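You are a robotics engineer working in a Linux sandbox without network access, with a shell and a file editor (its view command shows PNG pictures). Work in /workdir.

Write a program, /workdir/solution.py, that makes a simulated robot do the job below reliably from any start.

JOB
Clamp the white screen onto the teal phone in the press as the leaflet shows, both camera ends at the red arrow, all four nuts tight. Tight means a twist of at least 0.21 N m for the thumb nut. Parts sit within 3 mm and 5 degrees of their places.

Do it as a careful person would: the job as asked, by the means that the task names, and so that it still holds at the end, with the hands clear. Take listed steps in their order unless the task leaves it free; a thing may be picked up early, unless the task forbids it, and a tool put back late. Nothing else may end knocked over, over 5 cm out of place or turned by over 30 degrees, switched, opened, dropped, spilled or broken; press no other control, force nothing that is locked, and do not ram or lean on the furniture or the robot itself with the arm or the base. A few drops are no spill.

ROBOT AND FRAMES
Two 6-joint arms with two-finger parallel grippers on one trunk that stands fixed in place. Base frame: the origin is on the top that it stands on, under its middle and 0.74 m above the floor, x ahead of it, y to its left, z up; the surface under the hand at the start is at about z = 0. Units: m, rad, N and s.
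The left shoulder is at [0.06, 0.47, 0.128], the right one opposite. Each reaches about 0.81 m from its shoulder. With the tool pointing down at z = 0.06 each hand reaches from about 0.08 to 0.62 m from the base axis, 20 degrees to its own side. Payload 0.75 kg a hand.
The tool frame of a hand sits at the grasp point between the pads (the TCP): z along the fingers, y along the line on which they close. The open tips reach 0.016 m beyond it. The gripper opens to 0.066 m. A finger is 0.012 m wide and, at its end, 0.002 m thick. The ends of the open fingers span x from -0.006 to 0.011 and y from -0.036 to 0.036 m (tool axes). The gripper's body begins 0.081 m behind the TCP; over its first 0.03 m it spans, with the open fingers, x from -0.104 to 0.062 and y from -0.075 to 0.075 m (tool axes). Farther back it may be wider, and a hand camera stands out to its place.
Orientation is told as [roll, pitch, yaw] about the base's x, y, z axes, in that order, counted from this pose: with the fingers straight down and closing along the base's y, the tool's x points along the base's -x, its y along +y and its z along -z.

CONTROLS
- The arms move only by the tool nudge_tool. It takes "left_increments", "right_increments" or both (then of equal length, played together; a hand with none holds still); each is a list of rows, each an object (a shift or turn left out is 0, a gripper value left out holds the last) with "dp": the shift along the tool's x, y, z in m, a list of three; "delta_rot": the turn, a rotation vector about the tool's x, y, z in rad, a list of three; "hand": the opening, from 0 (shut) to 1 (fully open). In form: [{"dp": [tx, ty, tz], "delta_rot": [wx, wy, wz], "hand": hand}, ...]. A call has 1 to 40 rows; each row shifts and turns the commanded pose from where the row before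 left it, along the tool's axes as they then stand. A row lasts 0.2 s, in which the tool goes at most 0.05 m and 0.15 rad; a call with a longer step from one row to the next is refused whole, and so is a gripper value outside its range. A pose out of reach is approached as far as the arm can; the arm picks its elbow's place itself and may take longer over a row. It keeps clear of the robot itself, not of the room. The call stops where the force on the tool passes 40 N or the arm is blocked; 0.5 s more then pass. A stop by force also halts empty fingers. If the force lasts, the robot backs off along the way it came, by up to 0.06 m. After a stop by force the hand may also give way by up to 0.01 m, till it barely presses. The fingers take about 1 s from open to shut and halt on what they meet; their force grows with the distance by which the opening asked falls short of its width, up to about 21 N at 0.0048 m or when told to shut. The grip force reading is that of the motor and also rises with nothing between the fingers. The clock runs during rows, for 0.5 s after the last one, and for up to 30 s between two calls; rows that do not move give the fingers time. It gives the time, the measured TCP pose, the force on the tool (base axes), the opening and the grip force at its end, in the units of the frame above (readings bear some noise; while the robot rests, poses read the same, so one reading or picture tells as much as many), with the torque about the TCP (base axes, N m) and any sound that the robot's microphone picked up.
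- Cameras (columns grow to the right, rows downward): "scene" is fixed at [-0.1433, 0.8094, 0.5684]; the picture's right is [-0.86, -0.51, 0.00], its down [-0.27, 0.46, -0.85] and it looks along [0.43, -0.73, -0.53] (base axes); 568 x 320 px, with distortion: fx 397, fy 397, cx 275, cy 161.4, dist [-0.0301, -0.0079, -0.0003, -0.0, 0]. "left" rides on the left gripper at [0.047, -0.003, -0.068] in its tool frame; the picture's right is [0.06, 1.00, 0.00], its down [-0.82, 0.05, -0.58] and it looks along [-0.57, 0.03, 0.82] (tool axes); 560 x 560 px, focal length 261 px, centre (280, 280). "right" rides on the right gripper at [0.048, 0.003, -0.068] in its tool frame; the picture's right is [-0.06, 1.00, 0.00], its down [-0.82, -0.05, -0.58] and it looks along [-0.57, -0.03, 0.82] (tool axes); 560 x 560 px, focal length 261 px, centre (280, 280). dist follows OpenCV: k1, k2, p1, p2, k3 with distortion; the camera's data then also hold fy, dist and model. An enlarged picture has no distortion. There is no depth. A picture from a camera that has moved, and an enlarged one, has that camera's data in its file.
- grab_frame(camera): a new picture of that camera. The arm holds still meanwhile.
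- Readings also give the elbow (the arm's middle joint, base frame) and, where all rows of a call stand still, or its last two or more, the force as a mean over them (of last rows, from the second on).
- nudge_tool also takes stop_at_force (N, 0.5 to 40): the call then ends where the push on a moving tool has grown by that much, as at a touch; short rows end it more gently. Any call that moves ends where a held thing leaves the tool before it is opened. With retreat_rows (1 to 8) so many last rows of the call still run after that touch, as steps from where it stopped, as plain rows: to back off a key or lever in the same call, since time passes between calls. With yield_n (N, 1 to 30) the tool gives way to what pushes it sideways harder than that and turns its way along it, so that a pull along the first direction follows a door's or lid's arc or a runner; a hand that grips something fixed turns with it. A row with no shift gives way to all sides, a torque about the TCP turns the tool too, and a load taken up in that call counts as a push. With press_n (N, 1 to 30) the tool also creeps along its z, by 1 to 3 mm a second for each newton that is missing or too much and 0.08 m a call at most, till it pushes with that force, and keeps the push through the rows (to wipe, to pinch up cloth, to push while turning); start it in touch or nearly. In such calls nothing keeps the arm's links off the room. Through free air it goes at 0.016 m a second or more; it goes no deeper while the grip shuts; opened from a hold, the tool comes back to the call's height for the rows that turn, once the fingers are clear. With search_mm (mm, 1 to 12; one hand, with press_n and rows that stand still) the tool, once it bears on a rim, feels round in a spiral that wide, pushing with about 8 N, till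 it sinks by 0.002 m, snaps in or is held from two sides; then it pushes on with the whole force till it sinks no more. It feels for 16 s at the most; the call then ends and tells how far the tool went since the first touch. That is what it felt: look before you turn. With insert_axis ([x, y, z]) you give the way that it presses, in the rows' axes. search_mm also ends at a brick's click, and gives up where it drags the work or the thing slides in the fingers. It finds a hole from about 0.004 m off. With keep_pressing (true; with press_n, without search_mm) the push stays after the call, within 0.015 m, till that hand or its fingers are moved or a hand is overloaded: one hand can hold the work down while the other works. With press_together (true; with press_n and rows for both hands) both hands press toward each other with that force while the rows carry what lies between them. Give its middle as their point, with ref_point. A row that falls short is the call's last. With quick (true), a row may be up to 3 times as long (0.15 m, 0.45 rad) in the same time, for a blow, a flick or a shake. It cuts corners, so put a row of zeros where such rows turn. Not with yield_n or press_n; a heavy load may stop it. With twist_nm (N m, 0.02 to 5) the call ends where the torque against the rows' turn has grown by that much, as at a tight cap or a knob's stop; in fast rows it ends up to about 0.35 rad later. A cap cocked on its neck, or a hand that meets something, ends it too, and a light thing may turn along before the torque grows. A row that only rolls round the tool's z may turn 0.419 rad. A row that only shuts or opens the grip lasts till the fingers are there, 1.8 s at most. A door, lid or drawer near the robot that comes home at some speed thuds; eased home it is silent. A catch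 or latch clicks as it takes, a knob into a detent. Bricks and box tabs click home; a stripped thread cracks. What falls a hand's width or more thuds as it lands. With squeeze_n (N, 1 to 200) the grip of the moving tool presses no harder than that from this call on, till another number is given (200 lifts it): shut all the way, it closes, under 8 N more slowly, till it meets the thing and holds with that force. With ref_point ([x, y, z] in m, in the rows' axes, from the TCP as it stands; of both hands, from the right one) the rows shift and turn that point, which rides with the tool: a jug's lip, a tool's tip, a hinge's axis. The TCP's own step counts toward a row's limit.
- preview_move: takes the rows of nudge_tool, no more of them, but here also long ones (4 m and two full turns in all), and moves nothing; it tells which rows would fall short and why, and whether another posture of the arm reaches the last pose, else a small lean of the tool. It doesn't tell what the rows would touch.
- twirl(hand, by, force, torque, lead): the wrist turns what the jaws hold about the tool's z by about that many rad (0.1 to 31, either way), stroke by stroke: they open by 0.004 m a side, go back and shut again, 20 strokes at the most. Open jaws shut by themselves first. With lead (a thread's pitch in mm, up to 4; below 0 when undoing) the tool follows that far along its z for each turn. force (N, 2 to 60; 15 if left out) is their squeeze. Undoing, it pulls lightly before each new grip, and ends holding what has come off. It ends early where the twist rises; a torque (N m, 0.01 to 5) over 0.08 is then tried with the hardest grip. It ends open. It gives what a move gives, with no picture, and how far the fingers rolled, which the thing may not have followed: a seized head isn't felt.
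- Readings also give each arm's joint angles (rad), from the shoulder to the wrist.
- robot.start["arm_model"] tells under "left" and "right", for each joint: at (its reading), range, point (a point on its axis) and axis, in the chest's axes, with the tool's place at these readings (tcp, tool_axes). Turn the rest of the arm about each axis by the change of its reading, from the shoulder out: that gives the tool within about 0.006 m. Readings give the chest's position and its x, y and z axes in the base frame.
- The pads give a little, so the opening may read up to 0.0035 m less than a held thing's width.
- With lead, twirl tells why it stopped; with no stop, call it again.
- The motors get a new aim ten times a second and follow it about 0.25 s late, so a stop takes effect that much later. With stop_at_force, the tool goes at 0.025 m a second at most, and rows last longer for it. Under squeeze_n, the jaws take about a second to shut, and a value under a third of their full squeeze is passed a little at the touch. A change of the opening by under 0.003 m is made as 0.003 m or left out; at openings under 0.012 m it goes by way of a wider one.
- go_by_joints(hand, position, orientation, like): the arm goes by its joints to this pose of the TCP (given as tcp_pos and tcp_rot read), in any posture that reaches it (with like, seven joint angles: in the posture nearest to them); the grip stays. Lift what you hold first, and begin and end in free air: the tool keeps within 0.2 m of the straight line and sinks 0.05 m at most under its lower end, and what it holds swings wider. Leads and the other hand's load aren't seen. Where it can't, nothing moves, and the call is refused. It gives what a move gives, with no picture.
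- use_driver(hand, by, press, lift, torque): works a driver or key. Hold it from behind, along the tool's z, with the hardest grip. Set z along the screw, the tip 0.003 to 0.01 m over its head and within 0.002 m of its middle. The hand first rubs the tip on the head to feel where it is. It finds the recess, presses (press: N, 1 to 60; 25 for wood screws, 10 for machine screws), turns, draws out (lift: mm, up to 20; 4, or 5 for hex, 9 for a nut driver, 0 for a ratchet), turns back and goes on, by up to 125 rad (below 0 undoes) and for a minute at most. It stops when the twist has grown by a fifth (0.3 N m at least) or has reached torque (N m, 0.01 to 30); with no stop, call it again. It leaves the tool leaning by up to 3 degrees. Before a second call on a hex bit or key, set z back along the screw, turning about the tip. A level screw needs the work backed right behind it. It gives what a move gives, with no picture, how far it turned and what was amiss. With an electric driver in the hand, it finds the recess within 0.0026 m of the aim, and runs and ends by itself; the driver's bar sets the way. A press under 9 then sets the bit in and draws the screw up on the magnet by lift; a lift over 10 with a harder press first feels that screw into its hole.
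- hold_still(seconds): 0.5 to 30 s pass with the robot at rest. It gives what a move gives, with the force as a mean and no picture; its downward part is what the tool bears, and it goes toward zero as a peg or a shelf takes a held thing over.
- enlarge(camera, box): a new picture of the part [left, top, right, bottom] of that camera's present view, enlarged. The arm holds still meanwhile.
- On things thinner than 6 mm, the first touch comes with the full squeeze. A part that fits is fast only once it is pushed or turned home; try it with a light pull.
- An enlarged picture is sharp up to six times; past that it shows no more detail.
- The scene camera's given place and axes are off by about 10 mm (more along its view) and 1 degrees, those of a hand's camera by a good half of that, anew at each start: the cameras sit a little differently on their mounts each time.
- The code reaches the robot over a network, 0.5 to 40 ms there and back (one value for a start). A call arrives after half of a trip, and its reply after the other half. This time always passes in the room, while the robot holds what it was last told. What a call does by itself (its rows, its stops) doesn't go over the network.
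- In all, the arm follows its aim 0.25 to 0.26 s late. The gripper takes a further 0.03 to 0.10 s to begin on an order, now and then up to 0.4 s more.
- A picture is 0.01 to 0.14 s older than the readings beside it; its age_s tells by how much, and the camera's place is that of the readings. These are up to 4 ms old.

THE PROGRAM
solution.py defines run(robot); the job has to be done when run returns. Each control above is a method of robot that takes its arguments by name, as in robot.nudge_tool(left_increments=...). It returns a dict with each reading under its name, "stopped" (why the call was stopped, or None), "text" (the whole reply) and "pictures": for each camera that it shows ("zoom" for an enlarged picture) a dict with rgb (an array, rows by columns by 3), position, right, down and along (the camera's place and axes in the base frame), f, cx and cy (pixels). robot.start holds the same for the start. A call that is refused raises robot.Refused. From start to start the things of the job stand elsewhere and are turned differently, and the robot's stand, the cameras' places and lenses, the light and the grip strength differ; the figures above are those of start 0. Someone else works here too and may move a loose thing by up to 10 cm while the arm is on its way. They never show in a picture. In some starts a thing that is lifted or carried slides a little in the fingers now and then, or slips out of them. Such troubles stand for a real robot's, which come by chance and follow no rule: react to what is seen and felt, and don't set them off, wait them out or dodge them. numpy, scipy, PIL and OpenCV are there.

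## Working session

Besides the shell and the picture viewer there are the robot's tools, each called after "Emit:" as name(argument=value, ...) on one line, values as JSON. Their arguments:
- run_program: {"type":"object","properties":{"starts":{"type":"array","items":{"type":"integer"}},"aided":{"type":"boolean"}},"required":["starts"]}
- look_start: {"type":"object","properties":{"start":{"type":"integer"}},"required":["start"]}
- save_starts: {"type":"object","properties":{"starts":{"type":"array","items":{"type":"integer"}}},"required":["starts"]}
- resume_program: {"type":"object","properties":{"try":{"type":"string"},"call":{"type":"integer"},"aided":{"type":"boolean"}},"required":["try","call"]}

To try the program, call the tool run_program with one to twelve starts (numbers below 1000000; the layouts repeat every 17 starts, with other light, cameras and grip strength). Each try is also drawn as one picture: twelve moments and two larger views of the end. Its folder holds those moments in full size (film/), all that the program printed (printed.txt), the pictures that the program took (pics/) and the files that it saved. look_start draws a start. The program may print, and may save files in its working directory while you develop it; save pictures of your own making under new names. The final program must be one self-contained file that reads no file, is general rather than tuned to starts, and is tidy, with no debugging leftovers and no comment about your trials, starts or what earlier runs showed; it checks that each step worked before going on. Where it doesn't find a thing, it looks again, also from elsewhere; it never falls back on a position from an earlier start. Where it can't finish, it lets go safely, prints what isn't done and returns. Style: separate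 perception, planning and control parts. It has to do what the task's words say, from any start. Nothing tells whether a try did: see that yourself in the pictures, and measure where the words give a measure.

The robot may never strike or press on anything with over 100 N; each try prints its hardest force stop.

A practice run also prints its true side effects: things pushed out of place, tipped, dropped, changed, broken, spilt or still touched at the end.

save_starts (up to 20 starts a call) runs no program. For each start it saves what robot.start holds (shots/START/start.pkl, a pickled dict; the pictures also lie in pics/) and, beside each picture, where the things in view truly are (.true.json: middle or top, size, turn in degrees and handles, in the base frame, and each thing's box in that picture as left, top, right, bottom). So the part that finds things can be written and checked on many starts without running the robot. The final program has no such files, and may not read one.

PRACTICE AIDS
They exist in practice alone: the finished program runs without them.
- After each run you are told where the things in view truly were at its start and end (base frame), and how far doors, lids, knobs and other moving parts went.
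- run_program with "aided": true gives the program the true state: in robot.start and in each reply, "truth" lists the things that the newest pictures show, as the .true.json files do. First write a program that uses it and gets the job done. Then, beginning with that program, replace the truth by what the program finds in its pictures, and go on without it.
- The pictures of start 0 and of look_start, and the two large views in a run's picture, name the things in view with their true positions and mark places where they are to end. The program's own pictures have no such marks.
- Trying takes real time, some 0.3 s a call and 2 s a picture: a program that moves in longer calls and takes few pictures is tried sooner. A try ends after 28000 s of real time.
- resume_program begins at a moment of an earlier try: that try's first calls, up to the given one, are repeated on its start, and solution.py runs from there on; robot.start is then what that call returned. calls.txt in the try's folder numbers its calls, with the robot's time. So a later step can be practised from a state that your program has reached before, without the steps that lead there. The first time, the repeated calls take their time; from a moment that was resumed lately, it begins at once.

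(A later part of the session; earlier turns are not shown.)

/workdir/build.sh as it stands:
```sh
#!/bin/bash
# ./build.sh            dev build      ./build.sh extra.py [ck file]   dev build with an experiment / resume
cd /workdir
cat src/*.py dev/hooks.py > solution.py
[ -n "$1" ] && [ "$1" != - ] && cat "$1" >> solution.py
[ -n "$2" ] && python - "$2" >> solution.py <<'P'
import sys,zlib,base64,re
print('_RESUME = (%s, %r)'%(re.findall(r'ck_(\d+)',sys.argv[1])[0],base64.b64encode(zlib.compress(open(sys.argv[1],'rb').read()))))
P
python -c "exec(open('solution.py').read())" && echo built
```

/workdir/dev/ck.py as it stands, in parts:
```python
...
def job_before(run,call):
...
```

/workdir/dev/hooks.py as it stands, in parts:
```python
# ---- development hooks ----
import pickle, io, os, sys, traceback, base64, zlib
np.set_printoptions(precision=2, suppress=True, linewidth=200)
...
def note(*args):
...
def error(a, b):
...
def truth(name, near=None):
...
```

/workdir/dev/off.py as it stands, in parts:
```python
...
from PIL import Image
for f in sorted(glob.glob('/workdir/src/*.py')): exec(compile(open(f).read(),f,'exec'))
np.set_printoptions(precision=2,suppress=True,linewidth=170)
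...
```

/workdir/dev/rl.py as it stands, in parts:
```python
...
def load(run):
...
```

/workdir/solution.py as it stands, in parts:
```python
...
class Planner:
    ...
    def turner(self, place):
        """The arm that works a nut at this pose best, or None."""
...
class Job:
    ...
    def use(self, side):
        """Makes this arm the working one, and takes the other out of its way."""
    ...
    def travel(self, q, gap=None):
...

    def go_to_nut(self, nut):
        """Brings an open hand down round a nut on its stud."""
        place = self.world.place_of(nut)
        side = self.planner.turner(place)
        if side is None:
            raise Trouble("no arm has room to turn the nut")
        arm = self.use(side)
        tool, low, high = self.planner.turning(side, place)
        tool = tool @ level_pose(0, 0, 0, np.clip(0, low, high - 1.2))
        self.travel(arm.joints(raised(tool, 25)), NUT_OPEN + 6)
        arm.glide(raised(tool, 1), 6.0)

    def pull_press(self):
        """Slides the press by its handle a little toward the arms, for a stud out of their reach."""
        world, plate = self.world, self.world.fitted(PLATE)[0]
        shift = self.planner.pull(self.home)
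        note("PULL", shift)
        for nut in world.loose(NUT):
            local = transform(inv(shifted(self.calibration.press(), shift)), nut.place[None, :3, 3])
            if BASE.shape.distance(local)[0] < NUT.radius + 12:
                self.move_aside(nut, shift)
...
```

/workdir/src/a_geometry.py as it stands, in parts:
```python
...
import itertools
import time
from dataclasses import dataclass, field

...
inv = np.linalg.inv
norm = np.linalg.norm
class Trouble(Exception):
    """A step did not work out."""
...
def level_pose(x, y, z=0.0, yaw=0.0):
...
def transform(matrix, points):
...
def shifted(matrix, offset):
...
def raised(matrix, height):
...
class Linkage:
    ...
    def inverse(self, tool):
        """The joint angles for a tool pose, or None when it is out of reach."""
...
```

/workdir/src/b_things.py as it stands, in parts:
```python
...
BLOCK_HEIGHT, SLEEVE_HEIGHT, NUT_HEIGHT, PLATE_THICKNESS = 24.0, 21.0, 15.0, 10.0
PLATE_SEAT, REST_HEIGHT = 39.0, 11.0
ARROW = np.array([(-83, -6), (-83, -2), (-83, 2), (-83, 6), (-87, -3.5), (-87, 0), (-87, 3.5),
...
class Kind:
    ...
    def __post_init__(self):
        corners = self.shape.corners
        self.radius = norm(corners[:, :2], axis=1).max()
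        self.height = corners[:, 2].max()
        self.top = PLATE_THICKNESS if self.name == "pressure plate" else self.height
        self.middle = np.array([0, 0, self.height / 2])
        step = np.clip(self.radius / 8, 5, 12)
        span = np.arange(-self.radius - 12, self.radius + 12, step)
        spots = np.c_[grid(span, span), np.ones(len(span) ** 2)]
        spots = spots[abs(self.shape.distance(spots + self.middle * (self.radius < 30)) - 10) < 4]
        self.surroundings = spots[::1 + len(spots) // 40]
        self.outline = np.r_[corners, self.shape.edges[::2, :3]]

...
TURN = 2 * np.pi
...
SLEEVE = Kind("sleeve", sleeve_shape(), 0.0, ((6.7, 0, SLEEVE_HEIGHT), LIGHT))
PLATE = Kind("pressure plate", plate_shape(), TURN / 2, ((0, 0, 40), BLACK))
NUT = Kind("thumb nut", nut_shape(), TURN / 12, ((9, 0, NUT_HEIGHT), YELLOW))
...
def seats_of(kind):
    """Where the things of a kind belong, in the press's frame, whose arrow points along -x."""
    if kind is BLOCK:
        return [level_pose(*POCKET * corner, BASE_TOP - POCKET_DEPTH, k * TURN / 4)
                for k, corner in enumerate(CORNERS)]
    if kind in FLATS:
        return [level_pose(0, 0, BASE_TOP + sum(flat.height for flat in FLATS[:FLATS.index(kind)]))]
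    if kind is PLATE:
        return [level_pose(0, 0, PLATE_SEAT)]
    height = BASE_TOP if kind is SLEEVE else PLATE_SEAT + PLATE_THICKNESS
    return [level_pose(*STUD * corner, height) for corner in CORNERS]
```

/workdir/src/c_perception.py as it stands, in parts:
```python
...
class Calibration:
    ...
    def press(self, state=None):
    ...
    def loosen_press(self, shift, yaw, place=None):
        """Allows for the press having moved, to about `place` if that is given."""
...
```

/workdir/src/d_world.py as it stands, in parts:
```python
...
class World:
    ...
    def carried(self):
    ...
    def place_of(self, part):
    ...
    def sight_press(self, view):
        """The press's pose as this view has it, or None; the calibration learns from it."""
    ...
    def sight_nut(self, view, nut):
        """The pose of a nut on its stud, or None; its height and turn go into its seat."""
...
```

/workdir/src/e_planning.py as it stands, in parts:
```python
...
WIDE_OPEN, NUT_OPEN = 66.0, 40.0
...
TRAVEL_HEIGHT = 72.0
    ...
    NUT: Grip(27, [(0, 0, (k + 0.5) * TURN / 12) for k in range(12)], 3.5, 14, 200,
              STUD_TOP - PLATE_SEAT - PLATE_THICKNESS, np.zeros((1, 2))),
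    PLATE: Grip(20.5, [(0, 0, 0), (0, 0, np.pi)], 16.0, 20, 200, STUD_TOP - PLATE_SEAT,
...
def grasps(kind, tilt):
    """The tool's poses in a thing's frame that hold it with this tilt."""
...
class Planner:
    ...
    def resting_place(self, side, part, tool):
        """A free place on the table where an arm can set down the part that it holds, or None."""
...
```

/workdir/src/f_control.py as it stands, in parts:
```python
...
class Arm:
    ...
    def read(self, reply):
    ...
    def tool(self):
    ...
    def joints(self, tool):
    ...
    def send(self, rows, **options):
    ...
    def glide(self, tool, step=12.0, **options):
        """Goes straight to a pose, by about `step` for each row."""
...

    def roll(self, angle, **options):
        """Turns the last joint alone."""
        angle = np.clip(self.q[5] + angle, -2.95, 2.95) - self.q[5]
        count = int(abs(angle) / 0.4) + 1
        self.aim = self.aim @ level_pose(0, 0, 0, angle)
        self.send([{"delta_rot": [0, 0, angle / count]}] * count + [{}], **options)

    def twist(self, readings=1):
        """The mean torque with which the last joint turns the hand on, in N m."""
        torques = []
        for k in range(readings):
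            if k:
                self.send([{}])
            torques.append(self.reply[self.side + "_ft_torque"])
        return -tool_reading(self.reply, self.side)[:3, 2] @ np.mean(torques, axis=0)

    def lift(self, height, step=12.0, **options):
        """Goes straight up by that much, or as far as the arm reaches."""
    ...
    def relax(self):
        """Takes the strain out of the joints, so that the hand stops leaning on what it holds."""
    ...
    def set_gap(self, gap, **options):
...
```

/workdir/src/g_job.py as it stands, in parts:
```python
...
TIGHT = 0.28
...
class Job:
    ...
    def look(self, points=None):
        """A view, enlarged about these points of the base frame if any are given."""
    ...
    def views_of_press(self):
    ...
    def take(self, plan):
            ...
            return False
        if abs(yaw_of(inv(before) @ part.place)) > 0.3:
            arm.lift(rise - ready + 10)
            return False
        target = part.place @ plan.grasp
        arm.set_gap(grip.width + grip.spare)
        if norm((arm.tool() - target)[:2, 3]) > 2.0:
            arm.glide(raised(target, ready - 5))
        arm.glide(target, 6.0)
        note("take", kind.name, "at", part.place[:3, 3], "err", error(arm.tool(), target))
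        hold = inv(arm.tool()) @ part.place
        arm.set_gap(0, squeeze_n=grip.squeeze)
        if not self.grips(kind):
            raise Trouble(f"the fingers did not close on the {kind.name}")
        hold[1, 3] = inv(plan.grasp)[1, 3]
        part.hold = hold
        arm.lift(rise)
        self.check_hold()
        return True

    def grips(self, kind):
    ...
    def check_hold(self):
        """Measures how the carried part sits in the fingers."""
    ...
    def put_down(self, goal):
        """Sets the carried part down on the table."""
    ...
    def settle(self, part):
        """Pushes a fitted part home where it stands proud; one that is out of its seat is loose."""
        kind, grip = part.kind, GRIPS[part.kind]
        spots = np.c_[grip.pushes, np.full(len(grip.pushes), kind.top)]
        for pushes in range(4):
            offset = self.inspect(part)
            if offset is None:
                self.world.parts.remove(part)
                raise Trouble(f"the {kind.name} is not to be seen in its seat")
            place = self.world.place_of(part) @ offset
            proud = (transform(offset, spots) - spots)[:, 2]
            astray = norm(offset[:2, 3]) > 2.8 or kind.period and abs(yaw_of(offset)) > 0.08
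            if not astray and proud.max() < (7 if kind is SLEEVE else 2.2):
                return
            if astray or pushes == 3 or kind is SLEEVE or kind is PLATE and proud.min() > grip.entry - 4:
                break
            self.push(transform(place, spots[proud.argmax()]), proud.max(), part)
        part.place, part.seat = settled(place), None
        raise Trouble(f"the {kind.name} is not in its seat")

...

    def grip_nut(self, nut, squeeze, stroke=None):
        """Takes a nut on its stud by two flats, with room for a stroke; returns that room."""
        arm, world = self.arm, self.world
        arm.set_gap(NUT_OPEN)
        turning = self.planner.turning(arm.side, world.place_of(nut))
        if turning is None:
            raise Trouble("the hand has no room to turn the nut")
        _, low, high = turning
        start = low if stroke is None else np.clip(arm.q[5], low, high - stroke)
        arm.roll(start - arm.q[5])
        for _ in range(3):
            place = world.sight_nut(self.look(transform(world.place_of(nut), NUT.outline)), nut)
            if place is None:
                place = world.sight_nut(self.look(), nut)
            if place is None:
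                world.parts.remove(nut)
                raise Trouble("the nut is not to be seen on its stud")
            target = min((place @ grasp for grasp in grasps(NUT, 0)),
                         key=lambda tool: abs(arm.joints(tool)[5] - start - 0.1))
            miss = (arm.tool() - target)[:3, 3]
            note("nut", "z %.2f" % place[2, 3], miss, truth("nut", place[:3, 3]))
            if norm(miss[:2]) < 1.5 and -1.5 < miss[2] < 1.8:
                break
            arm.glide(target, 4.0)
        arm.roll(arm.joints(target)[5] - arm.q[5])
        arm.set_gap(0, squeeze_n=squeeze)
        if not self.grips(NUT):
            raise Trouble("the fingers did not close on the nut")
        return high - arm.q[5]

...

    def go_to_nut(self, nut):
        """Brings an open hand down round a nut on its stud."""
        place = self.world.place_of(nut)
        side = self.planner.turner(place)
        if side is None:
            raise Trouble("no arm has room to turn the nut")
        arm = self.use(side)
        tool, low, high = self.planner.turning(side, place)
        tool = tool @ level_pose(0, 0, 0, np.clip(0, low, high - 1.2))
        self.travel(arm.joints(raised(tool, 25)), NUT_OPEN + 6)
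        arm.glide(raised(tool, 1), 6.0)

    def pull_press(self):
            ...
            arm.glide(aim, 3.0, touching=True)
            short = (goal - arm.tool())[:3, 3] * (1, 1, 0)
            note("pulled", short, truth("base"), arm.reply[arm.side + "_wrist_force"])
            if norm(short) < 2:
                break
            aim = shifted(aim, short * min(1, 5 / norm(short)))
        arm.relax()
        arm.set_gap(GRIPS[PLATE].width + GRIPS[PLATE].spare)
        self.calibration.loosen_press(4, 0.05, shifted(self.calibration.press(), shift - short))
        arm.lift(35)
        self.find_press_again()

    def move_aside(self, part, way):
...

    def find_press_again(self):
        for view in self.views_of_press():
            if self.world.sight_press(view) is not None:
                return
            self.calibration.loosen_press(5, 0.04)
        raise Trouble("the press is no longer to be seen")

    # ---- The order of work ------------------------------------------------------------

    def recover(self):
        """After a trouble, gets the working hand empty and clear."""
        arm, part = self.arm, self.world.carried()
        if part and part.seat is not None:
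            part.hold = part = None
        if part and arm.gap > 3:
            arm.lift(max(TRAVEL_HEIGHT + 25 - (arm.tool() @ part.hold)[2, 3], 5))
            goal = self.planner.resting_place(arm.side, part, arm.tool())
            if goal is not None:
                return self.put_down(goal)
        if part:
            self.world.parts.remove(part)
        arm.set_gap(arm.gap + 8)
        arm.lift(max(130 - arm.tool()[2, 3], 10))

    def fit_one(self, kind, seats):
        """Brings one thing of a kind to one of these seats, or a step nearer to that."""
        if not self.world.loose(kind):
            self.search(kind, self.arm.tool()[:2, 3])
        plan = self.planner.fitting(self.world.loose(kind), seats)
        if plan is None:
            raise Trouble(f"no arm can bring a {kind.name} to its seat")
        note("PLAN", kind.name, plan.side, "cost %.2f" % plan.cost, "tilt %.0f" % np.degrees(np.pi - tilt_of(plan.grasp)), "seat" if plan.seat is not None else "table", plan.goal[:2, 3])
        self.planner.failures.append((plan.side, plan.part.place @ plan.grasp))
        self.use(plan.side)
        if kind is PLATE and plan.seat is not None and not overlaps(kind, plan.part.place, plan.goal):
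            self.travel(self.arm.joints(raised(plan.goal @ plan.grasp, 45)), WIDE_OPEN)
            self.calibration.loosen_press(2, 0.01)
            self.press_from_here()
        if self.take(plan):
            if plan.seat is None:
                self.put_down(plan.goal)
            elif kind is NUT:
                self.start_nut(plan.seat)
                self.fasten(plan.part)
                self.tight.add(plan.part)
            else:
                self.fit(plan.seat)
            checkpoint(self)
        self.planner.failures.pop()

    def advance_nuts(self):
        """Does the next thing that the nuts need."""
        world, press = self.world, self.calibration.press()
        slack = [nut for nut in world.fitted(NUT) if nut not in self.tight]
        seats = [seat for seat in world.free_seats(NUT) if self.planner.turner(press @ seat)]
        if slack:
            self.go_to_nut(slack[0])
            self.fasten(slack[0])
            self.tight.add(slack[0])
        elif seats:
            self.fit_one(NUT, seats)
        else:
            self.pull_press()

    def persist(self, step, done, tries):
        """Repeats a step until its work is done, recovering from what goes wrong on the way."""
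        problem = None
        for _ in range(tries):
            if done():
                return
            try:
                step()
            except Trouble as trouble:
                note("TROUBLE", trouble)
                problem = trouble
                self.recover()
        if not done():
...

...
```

```bash
cd /workdir; cat > tmp/n9.py <<'E'
exec(open('/workdir/dev/ck.py').read())
rows=[]
for run in ('022_start5','021_start5'):
  try: log=load(run)
  except Exception as e: print(e); continue
  job=job_before('022_start5',99999)
  for i,(n,kw,r) in enumerate(log):
    if n!='nudge_tool': continue
    side='left' if 'left_increments' in kw else 'right'
    gap=r[side+'_finger_gap']*1e3
    if not 23<gap<29: continue
    T=job.calibration.tool(side,LK[side].inverse(rdt(r,side)))
    N=[t for t in r.get('truth',[]) if 'nut' in t['name'] and norm(np.array(t['centre'])*1e3-T[:3,3])<15]
    if not N: continue
    closing=any('hand' in row for row in kw[side+'_increments'])
    y=np.degrees(np.arctan2(T[1,1],T[0,1]))-N[0]['yaw']
    rows.append((y%90,y%30,y%45,y%60,gap,closing,kw.get('squeeze_n'),r[side+'_gripper_force'],N[0]['centre'][2]))
for r in sorted(rows,key=lambda r:r[0]):
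    if r[5]: print('%5.1f %5.1f %5.1f %5.1f gap %.1f'%r[:5],*r[6:])
E
python tmp/n9.py
```

```text
 14.2  14.2  14.2  14.2 gap 26.4 11 8.6 0.057
 14.4  14.4  14.4  14.4 gap 26.0 200 32.8 0.057
 14.5  14.5  14.5  14.5 gap 26.0 11 9.7 0.057
 14.6  14.6  14.6  14.6 gap 26.4 11 8.5 0.057
 14.8  14.8  14.8  14.8 gap 26.4 11 9.8 0.061
 14.8  14.8  14.8  14.8 gap 26.0 200 32.5 0.057
 14.8  14.8  14.8  14.8 gap 26.4 11 9.5 0.06
 14.9  14.9  14.9  14.9 gap 26.0 200 32.8 0.057
 14.9  14.9  14.9  14.9 gap 26.0 11 9.8 0.057
 15.0  15.0  15.0  45.0 gap 25.7 200 33.0 0.057
 15.1  15.1  15.1  45.1 gap 26.4 11 9.0 0.061
 15.3  15.3  15.3  15.3 gap 26.4 11 9.7 0.057
 15.3  15.3  15.3  45.3 gap 25.7 200 33.2 0.057
 15.4  15.4  15.4  15.4 gap 26.4 11 8.2 0.057
 15.5  15.5  15.5  15.5 gap 25.7 200 33.2 0.057
 15.6  15.6  15.6  45.6 gap 26.0 200 33.1 0.008
 15.6  15.6  15.6  15.6 gap 26.4 11 8.9 0.057
 15.7  15.7  15.7  15.7 gap 25.7 11 9.3 0.057
 15.7  15.7  15.7  45.7 gap 26.0 11 9.3 0.058
 16.1  16.1  16.1  46.1 gap 26.4 11 8.7 0.059
 16.8  16.8  16.8  46.8 gap 26.0 11 9.3 0.059
 17.9  17.9  17.9  17.9 gap 25.1 200 32.6 0.008
 21.0  21.0  21.0  21.0 gap 25.1 200 32.3 0.008
 40.9  10.9  40.9  10.9 gap 27.3 10 9.0 0.062
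 42.0  12.0  42.0  42.0 gap 27.3 11 9.8 0.058
 44.2  14.2  44.2  14.2 gap 27.6 11 9.3 0.057
 44.4  14.4  44.4  14.4 gap 27.0 200 33.1 0.057
 44.6  14.6  44.6  14.6 gap 27.0 200 32.9 0.057
 44.8  14.8  44.8  14.8 gap 27.0 200 33.1 0.057
 44.8  14.8  44.8  44.8 gap 27.6 11 9.2 0.057
 44.8  14.8  44.8  14.8 gap 27.0 200 32.6 0.057
 44.9  14.9  44.9  44.9 gap 27.6 11 9.2 0.06
 45.0  15.0   0.0  45.0 gap 27.6 11 9.3 0.06
 45.0  15.0   0.0  45.0 gap 27.0 200 33.0 0.008
 45.1  15.1   0.1  15.1 gap 27.6 11 9.1 0.063
 45.1  15.1   0.1  15.1 gap 27.0 200 33.0 0.057
 45.2  15.2   0.2  15.2 gap 27.6 11 8.8 0.059
 45.3  15.3   0.3  15.3 gap 27.6 11 9.2 0.062
 45.4  15.4   0.4  15.4 gap 27.0 200 33.5 0.057
 45.4  15.4   0.4  45.4 gap 27.0 200 32.9 0.057
 45.4  15.4   0.4  45.4 gap 27.6 11 9.9 0.061
 45.4  15.4   0.4  45.4 gap 27.0 200 32.0 0.008
 45.7  15.7   0.7  15.7 gap 27.6 11 9.1 0.058
 45.7  15.7   0.7  45.7 gap 27.0 200 32.7 0.057
 52.2  22.2   7.2  52.2 gap 27.3 10 9.4 0.058
 68.0   8.0  23.0   8.0 gap 25.4 10 9.2 0.061
 69.9   9.9  24.9  39.9 gap 25.4 11 9.2 0.062
 70.5  10.5  25.5  10.5 gap 25.1 200 33.1 0.008
 71.4  11.4  26.4  41.4 gap 25.7 11 8.5 0.062
 73.1  13.1  28.1  43.1 gap 26.0 11 9.5 0.06
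 73.7  13.7  28.7  43.7 gap 26.0 11 9.6 0.059
 74.1  14.1  29.1  14.1 gap 26.0 11 9.4 0.061
 74.3  14.3  29.3  44.3 gap 26.4 11 9.5 0.057
 74.5  14.5  29.5  44.5 gap 26.4 11 8.7 0.057
 74.5  14.5  29.5  14.5 gap 26.4 11 9.3 0.058
 74.8  14.8  29.8  44.8 gap 26.0 200 32.5 0.057
 74.9  14.9  29.9  44.9 gap 26.4 11 9.8 0.057
 75.1  15.1  30.1  45.1 gap 26.4 11 9.8 0.062
 75.1  15.1  30.1  15.1 gap 26.4 11 9.9 0.06
```

```bash
cd /workdir; python - <<'E'
import re
def sub(path, old, new, n=1):
    s=open(path).read(); assert s.count(old)>=1,(path,old); open(path,'w').write(s.replace(old,new,n))
def between(path,a,b,new):
    s=open(path).read(); i=s.index(a); j=s.index(b,i); open(path,'w').write(s[:i]+new+s[j:])
J='src/g_job.py'; C='src/f_control.py'; B='src/b_things.py'
sub(B,'PLATE_SEAT, REST_HEIGHT = 39.0, 11.0','PLATE_SEAT, NUT_SEAT, PITCH, REST_HEIGHT = 39.0, 49.0, 1.25, 11.0')
sub(B,'BASE_TOP if kind is SLEEVE else PLATE_SEAT + PLATE_THICKNESS','BASE_TOP if kind is SLEEVE else NUT_SEAT')
sub(B,'''        self.top = PLATE_THICKNESS if self.name == "pressure plate" else self.height\n''','')
sub(J,'np.full(len(grip.pushes), kind.top)','np.full(len(grip.pushes), PLATE_THICKNESS if kind is PLATE else kind.height)')
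between(C,'    def roll(self','    def twist(','''    def roll(self, angle, pitch=0.0, **options):
        """Turns the last joint alone, and follows a thread of this pitch along its axis."""
        angle = np.clip(self.q[5] + angle, -2.95, 2.95) - self.q[5]
        count, sink = int(abs(angle) / 0.4) + 1, pitch * angle / TURN
        self.aim = self.aim @ level_pose(0, 0, sink, angle)
        row = {"dp": [0, 0, sink / count / 1000], "delta_rot": [0, 0, angle / count]}
        self.send([row] * count + [{}], **options)

''')
between(J,'    def grip_nut(','    def go_to_nut(','''    def straddle(self, nut, stroke):
        """Sets the open fingers round a nut on its stud, with room for a stroke if there is any.

        Returns the angle by which the hand can then turn.
        """
        arm, world = self.arm, self.world
        arm.set_gap(NUT_OPEN)
        turning = self.planner.turning(arm.side, world.place_of(nut))
        if turning is None:
            raise Trouble("the hand has no room to turn the nut")
        _, low, high = turning
        start = max(low, min(arm.q[5], high - stroke))
        arm.roll(start - arm.q[5])
        for _ in range(4):
            place = world.sight_nut(self.look(transform(world.place_of(nut), NUT.outline)), nut)
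            if place is None:
                place = world.sight_nut(self.look(), nut)
            if place is None:
                raise Trouble("the nut is not to be seen on its stud")
            target = min((place @ grasp for grasp in grasps(NUT, 0)),
                         key=lambda tool: abs(arm.joints(tool)[5] - start - 0.1))
            miss = (arm.tool() - target)[:3, 3]
            note("nut", "z %.2f" % place[2, 3], miss, truth("nut", place[:3, 3]))
            if norm(miss[:2]) < 1.5 and -1.8 < miss[2] < 2.2:
                break
            arm.glide(target, 4.0)
            arm.relax()
        arm.roll(arm.joints(target)[5] - arm.q[5])
        return high - arm.q[5]

    def tighten(self, room):
        """Turns the gripped nut on in small steps; True once its twist has reached `TIGHT`."""
        arm = self.arm
        idle = np.clip(np.median(self.idle_twists[arm.side]), 0.04, 0.15)
        end, step = arm.q[5] + room, 0.04
        while arm.q[5] < end:
            arm.roll(step, PITCH)
            twist = arm.twist() - idle
            if twist > 0.1:
                twist = arm.twist(4) - idle
            note("twist %.2f idle %.2f q6 %.3f gap %.1f" % (twist, idle, arm.q[5], arm.gap), truth("nut", arm.tool()[:3, 3]))
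            if twist >= TIGHT and self.grips(NUT):
                return True
            if twist > 0.1:
                end, step = min(end, arm.q[5] + 0.8), 0.025
            else:
                step = min(1.5 * step, 0.13)
        return False

    def fasten(self, nut):
        """Spins a started nut down with a light grip, and tightens it with the hardest."""
        arm = self.arm

        def free_turn():
            return (nut.seat[2, 3] - NUT_SEAT - 0.6) / PITCH * TURN
        for _ in range(24):
            room = self.straddle(nut, max(free_turn(), 0) + 3.5)
            spinning = free_turn() > 1
            arm.set_gap(0, squeeze_n=11 if spinning else 200)
            if not self.grips(NUT):
                raise Trouble("the fingers did not close on the nut")
            if spinning:
                with suppress(Stopped):
                    arm.roll(min(room, free_turn()), PITCH, twist_nm=0.1)
                    self.idle_twists[arm.side].append(arm.twist())
                continue
            tight = self.tighten(room)
            arm.relax()
            if tight:
                self.tight.add(nut)
                arm.set_gap(NUT_OPEN)
                arm.lift(25)
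                return self.check_press()
        raise Trouble("the nut does not get tight")

''')
sub(J,'''                self.fasten(plan.part)
                self.tight.add(plan.part)
''','''                self.fasten(plan.part)
''')
sub(J,'''            self.fasten(slack[0])
            self.tight.add(slack[0])
''','''            self.fasten(slack[0])
''')
sub(J,'''        self.calibration.loosen_press(4, 0.05, shifted(self.calibration.press(), shift - short))
        arm.lift(35)
        self.find_press_again()
''','''        self.calibration.loosen_press(4, 0.05, shifted(self.calibration.press(), shift - short))
        arm.lift(35)
        self.check_press()
''')
between(J,'    def find_press_again(','    # ---- The order','''    def check_press(self):
        """Finds the press again after work that may have shifted it."""
        self.calibration.loosen_press(2, 0.012)
        for view in self.views_of_press():
            before = self.calibration.press()
            if self.world.sight_press(view) is not None:
                note("check press", error(self.calibration.press(), before), truth("base"))
                return
            self.calibration.loosen_press(5, 0.04)
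        raise Trouble("the press is no longer to be seen")

''')
sub(J,'''        arm.glide(target, 6.0)
        note("take"''','''        arm.glide(target, 6.0)
        if (arm.tool() - target)[2, 3] > 2.2:
            arm.glide(target, 6.0)
        note("take"''')
between(J,'    def recover(self)','    def fit_one(','''    def let_go(self):
        """Sets down what the working hand carries, if it can, and lifts the open hand clear."""
        arm, part = self.arm, self.world.carried()
        if part and part.seat is None and arm.gap > 3:
            with suppress(Trouble):
                arm.lift(max(TRAVEL_HEIGHT + 25 - (arm.tool() @ part.hold)[2, 3], 5))
                goal = self.planner.resting_place(arm.side, part, arm.tool())
                if goal is not None:
                    return self.put_down(goal)
        if part:
            part.hold = None
            if part.seat is None:
                self.world.parts.remove(part)
        with suppress(Trouble):
            arm.set_gap(arm.gap + 8)
            arm.lift(max(130 - arm.tool()[2, 3], 10))

''')
sub(J,'self.recover()','self.let_go()')
sub(J,'''        self.check_hold()
        target = goal @ inv(part.hold)
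        arm.glide(raised(target, 12))''','''        with suppress(Trouble):
            self.check_hold()
        target = goal @ inv(part.hold)
        arm.glide(raised(target, 12))''')
sub('src/a_geometry.py','import time\n','from contextlib import suppress\n')
sub('dev/hooks.py','import pickle, io,','import time, pickle, io,')
sub('src/e_planning.py','STUD_TOP - PLATE_SEAT - PLATE_THICKNESS','STUD_TOP - NUT_SEAT')
E
grep -n "time\.\|field" src/*.py; ./build.sh dev/n1.py runs/018_start5/ck_456.pkl; cat dev/n1.py
```

```text
src/a_geometry.py:9:from dataclasses import dataclass, field
built


def _main(job):
    arm = job.arm = job.arms["right"]
    job.planner.failures = []
    job.home, job.tight = job.calibration.press(), set()
    job.idle_twists = {side: [0.07] for side in SHOULDERS}
    part = job.world.fitted(PLATE)[0]
    part.seat = seats_of(PLATE)[0]
    try:
        job.settle(part)
    except Trouble as t:
        note(t)
        job.recover()
    job.work()
```

```bash
cd /workdir; cat > dev/ed.py <<'E'
def sub(path, old, new, n=1):
    s=open(path).read(); assert s.count(old)>=1,(path,old); open(path,'w').write(s.replace(old,new,n))
def between(path,a,b,new):
    s=open(path).read(); i=s.index(a); j=s.index(b,i); open(path,'w').write(s[:i]+new+s[j:])
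A,B,P,W,L,C,J=['/workdir/src/'+n+'.py' for n in ('a_geometry','b_things','c_perception','d_world','e_planning','f_control','g_job')]
E
python - <<'E'
exec(open('/workdir/dev/ed.py').read())
sub(A,'dataclass, field','dataclass')
between(J,'    def go_to_nut(','    def pull_press(','''    def go_to_nut(self, nut):
        """Brings an open hand down round a nut on its stud."""
        for _ in range(2):
            place = self.world.place_of(nut)
            side = self.planner.turner(place)
            if side is None:
                raise Trouble("no arm has room to turn the nut")
            arm = self.use(side)
            tool, low, high = self.planner.turning(side, place)
            tool = tool @ level_pose(0, 0, 0, np.clip(0, low, high - 3.5).clip(low))
            self.travel(arm.joints(raised(tool, 25)), NUT_OPEN + 6)
            seen = self.world.sight_nut(self.look(transform(place, NUT.outline)), nut)
            if seen is not None:
                arm.glide(shifted(tool, (seen - place)[:3, 3]), 6.0)
                return arm.relax()
            self.check_press()
        self.world.parts.remove(nut)
        raise Trouble("a nut is missing from its stud")

''')
sub(J,'np.clip(0, low, high - 3.5).clip(low)','max(low, min(0, high - 3.5))')
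sub('/workdir/dev/n1.py','job.recover()','job.let_go()')
E
./build.sh; python -m pyflakes solution.py 2>/dev/null | head
```

```text
built
```

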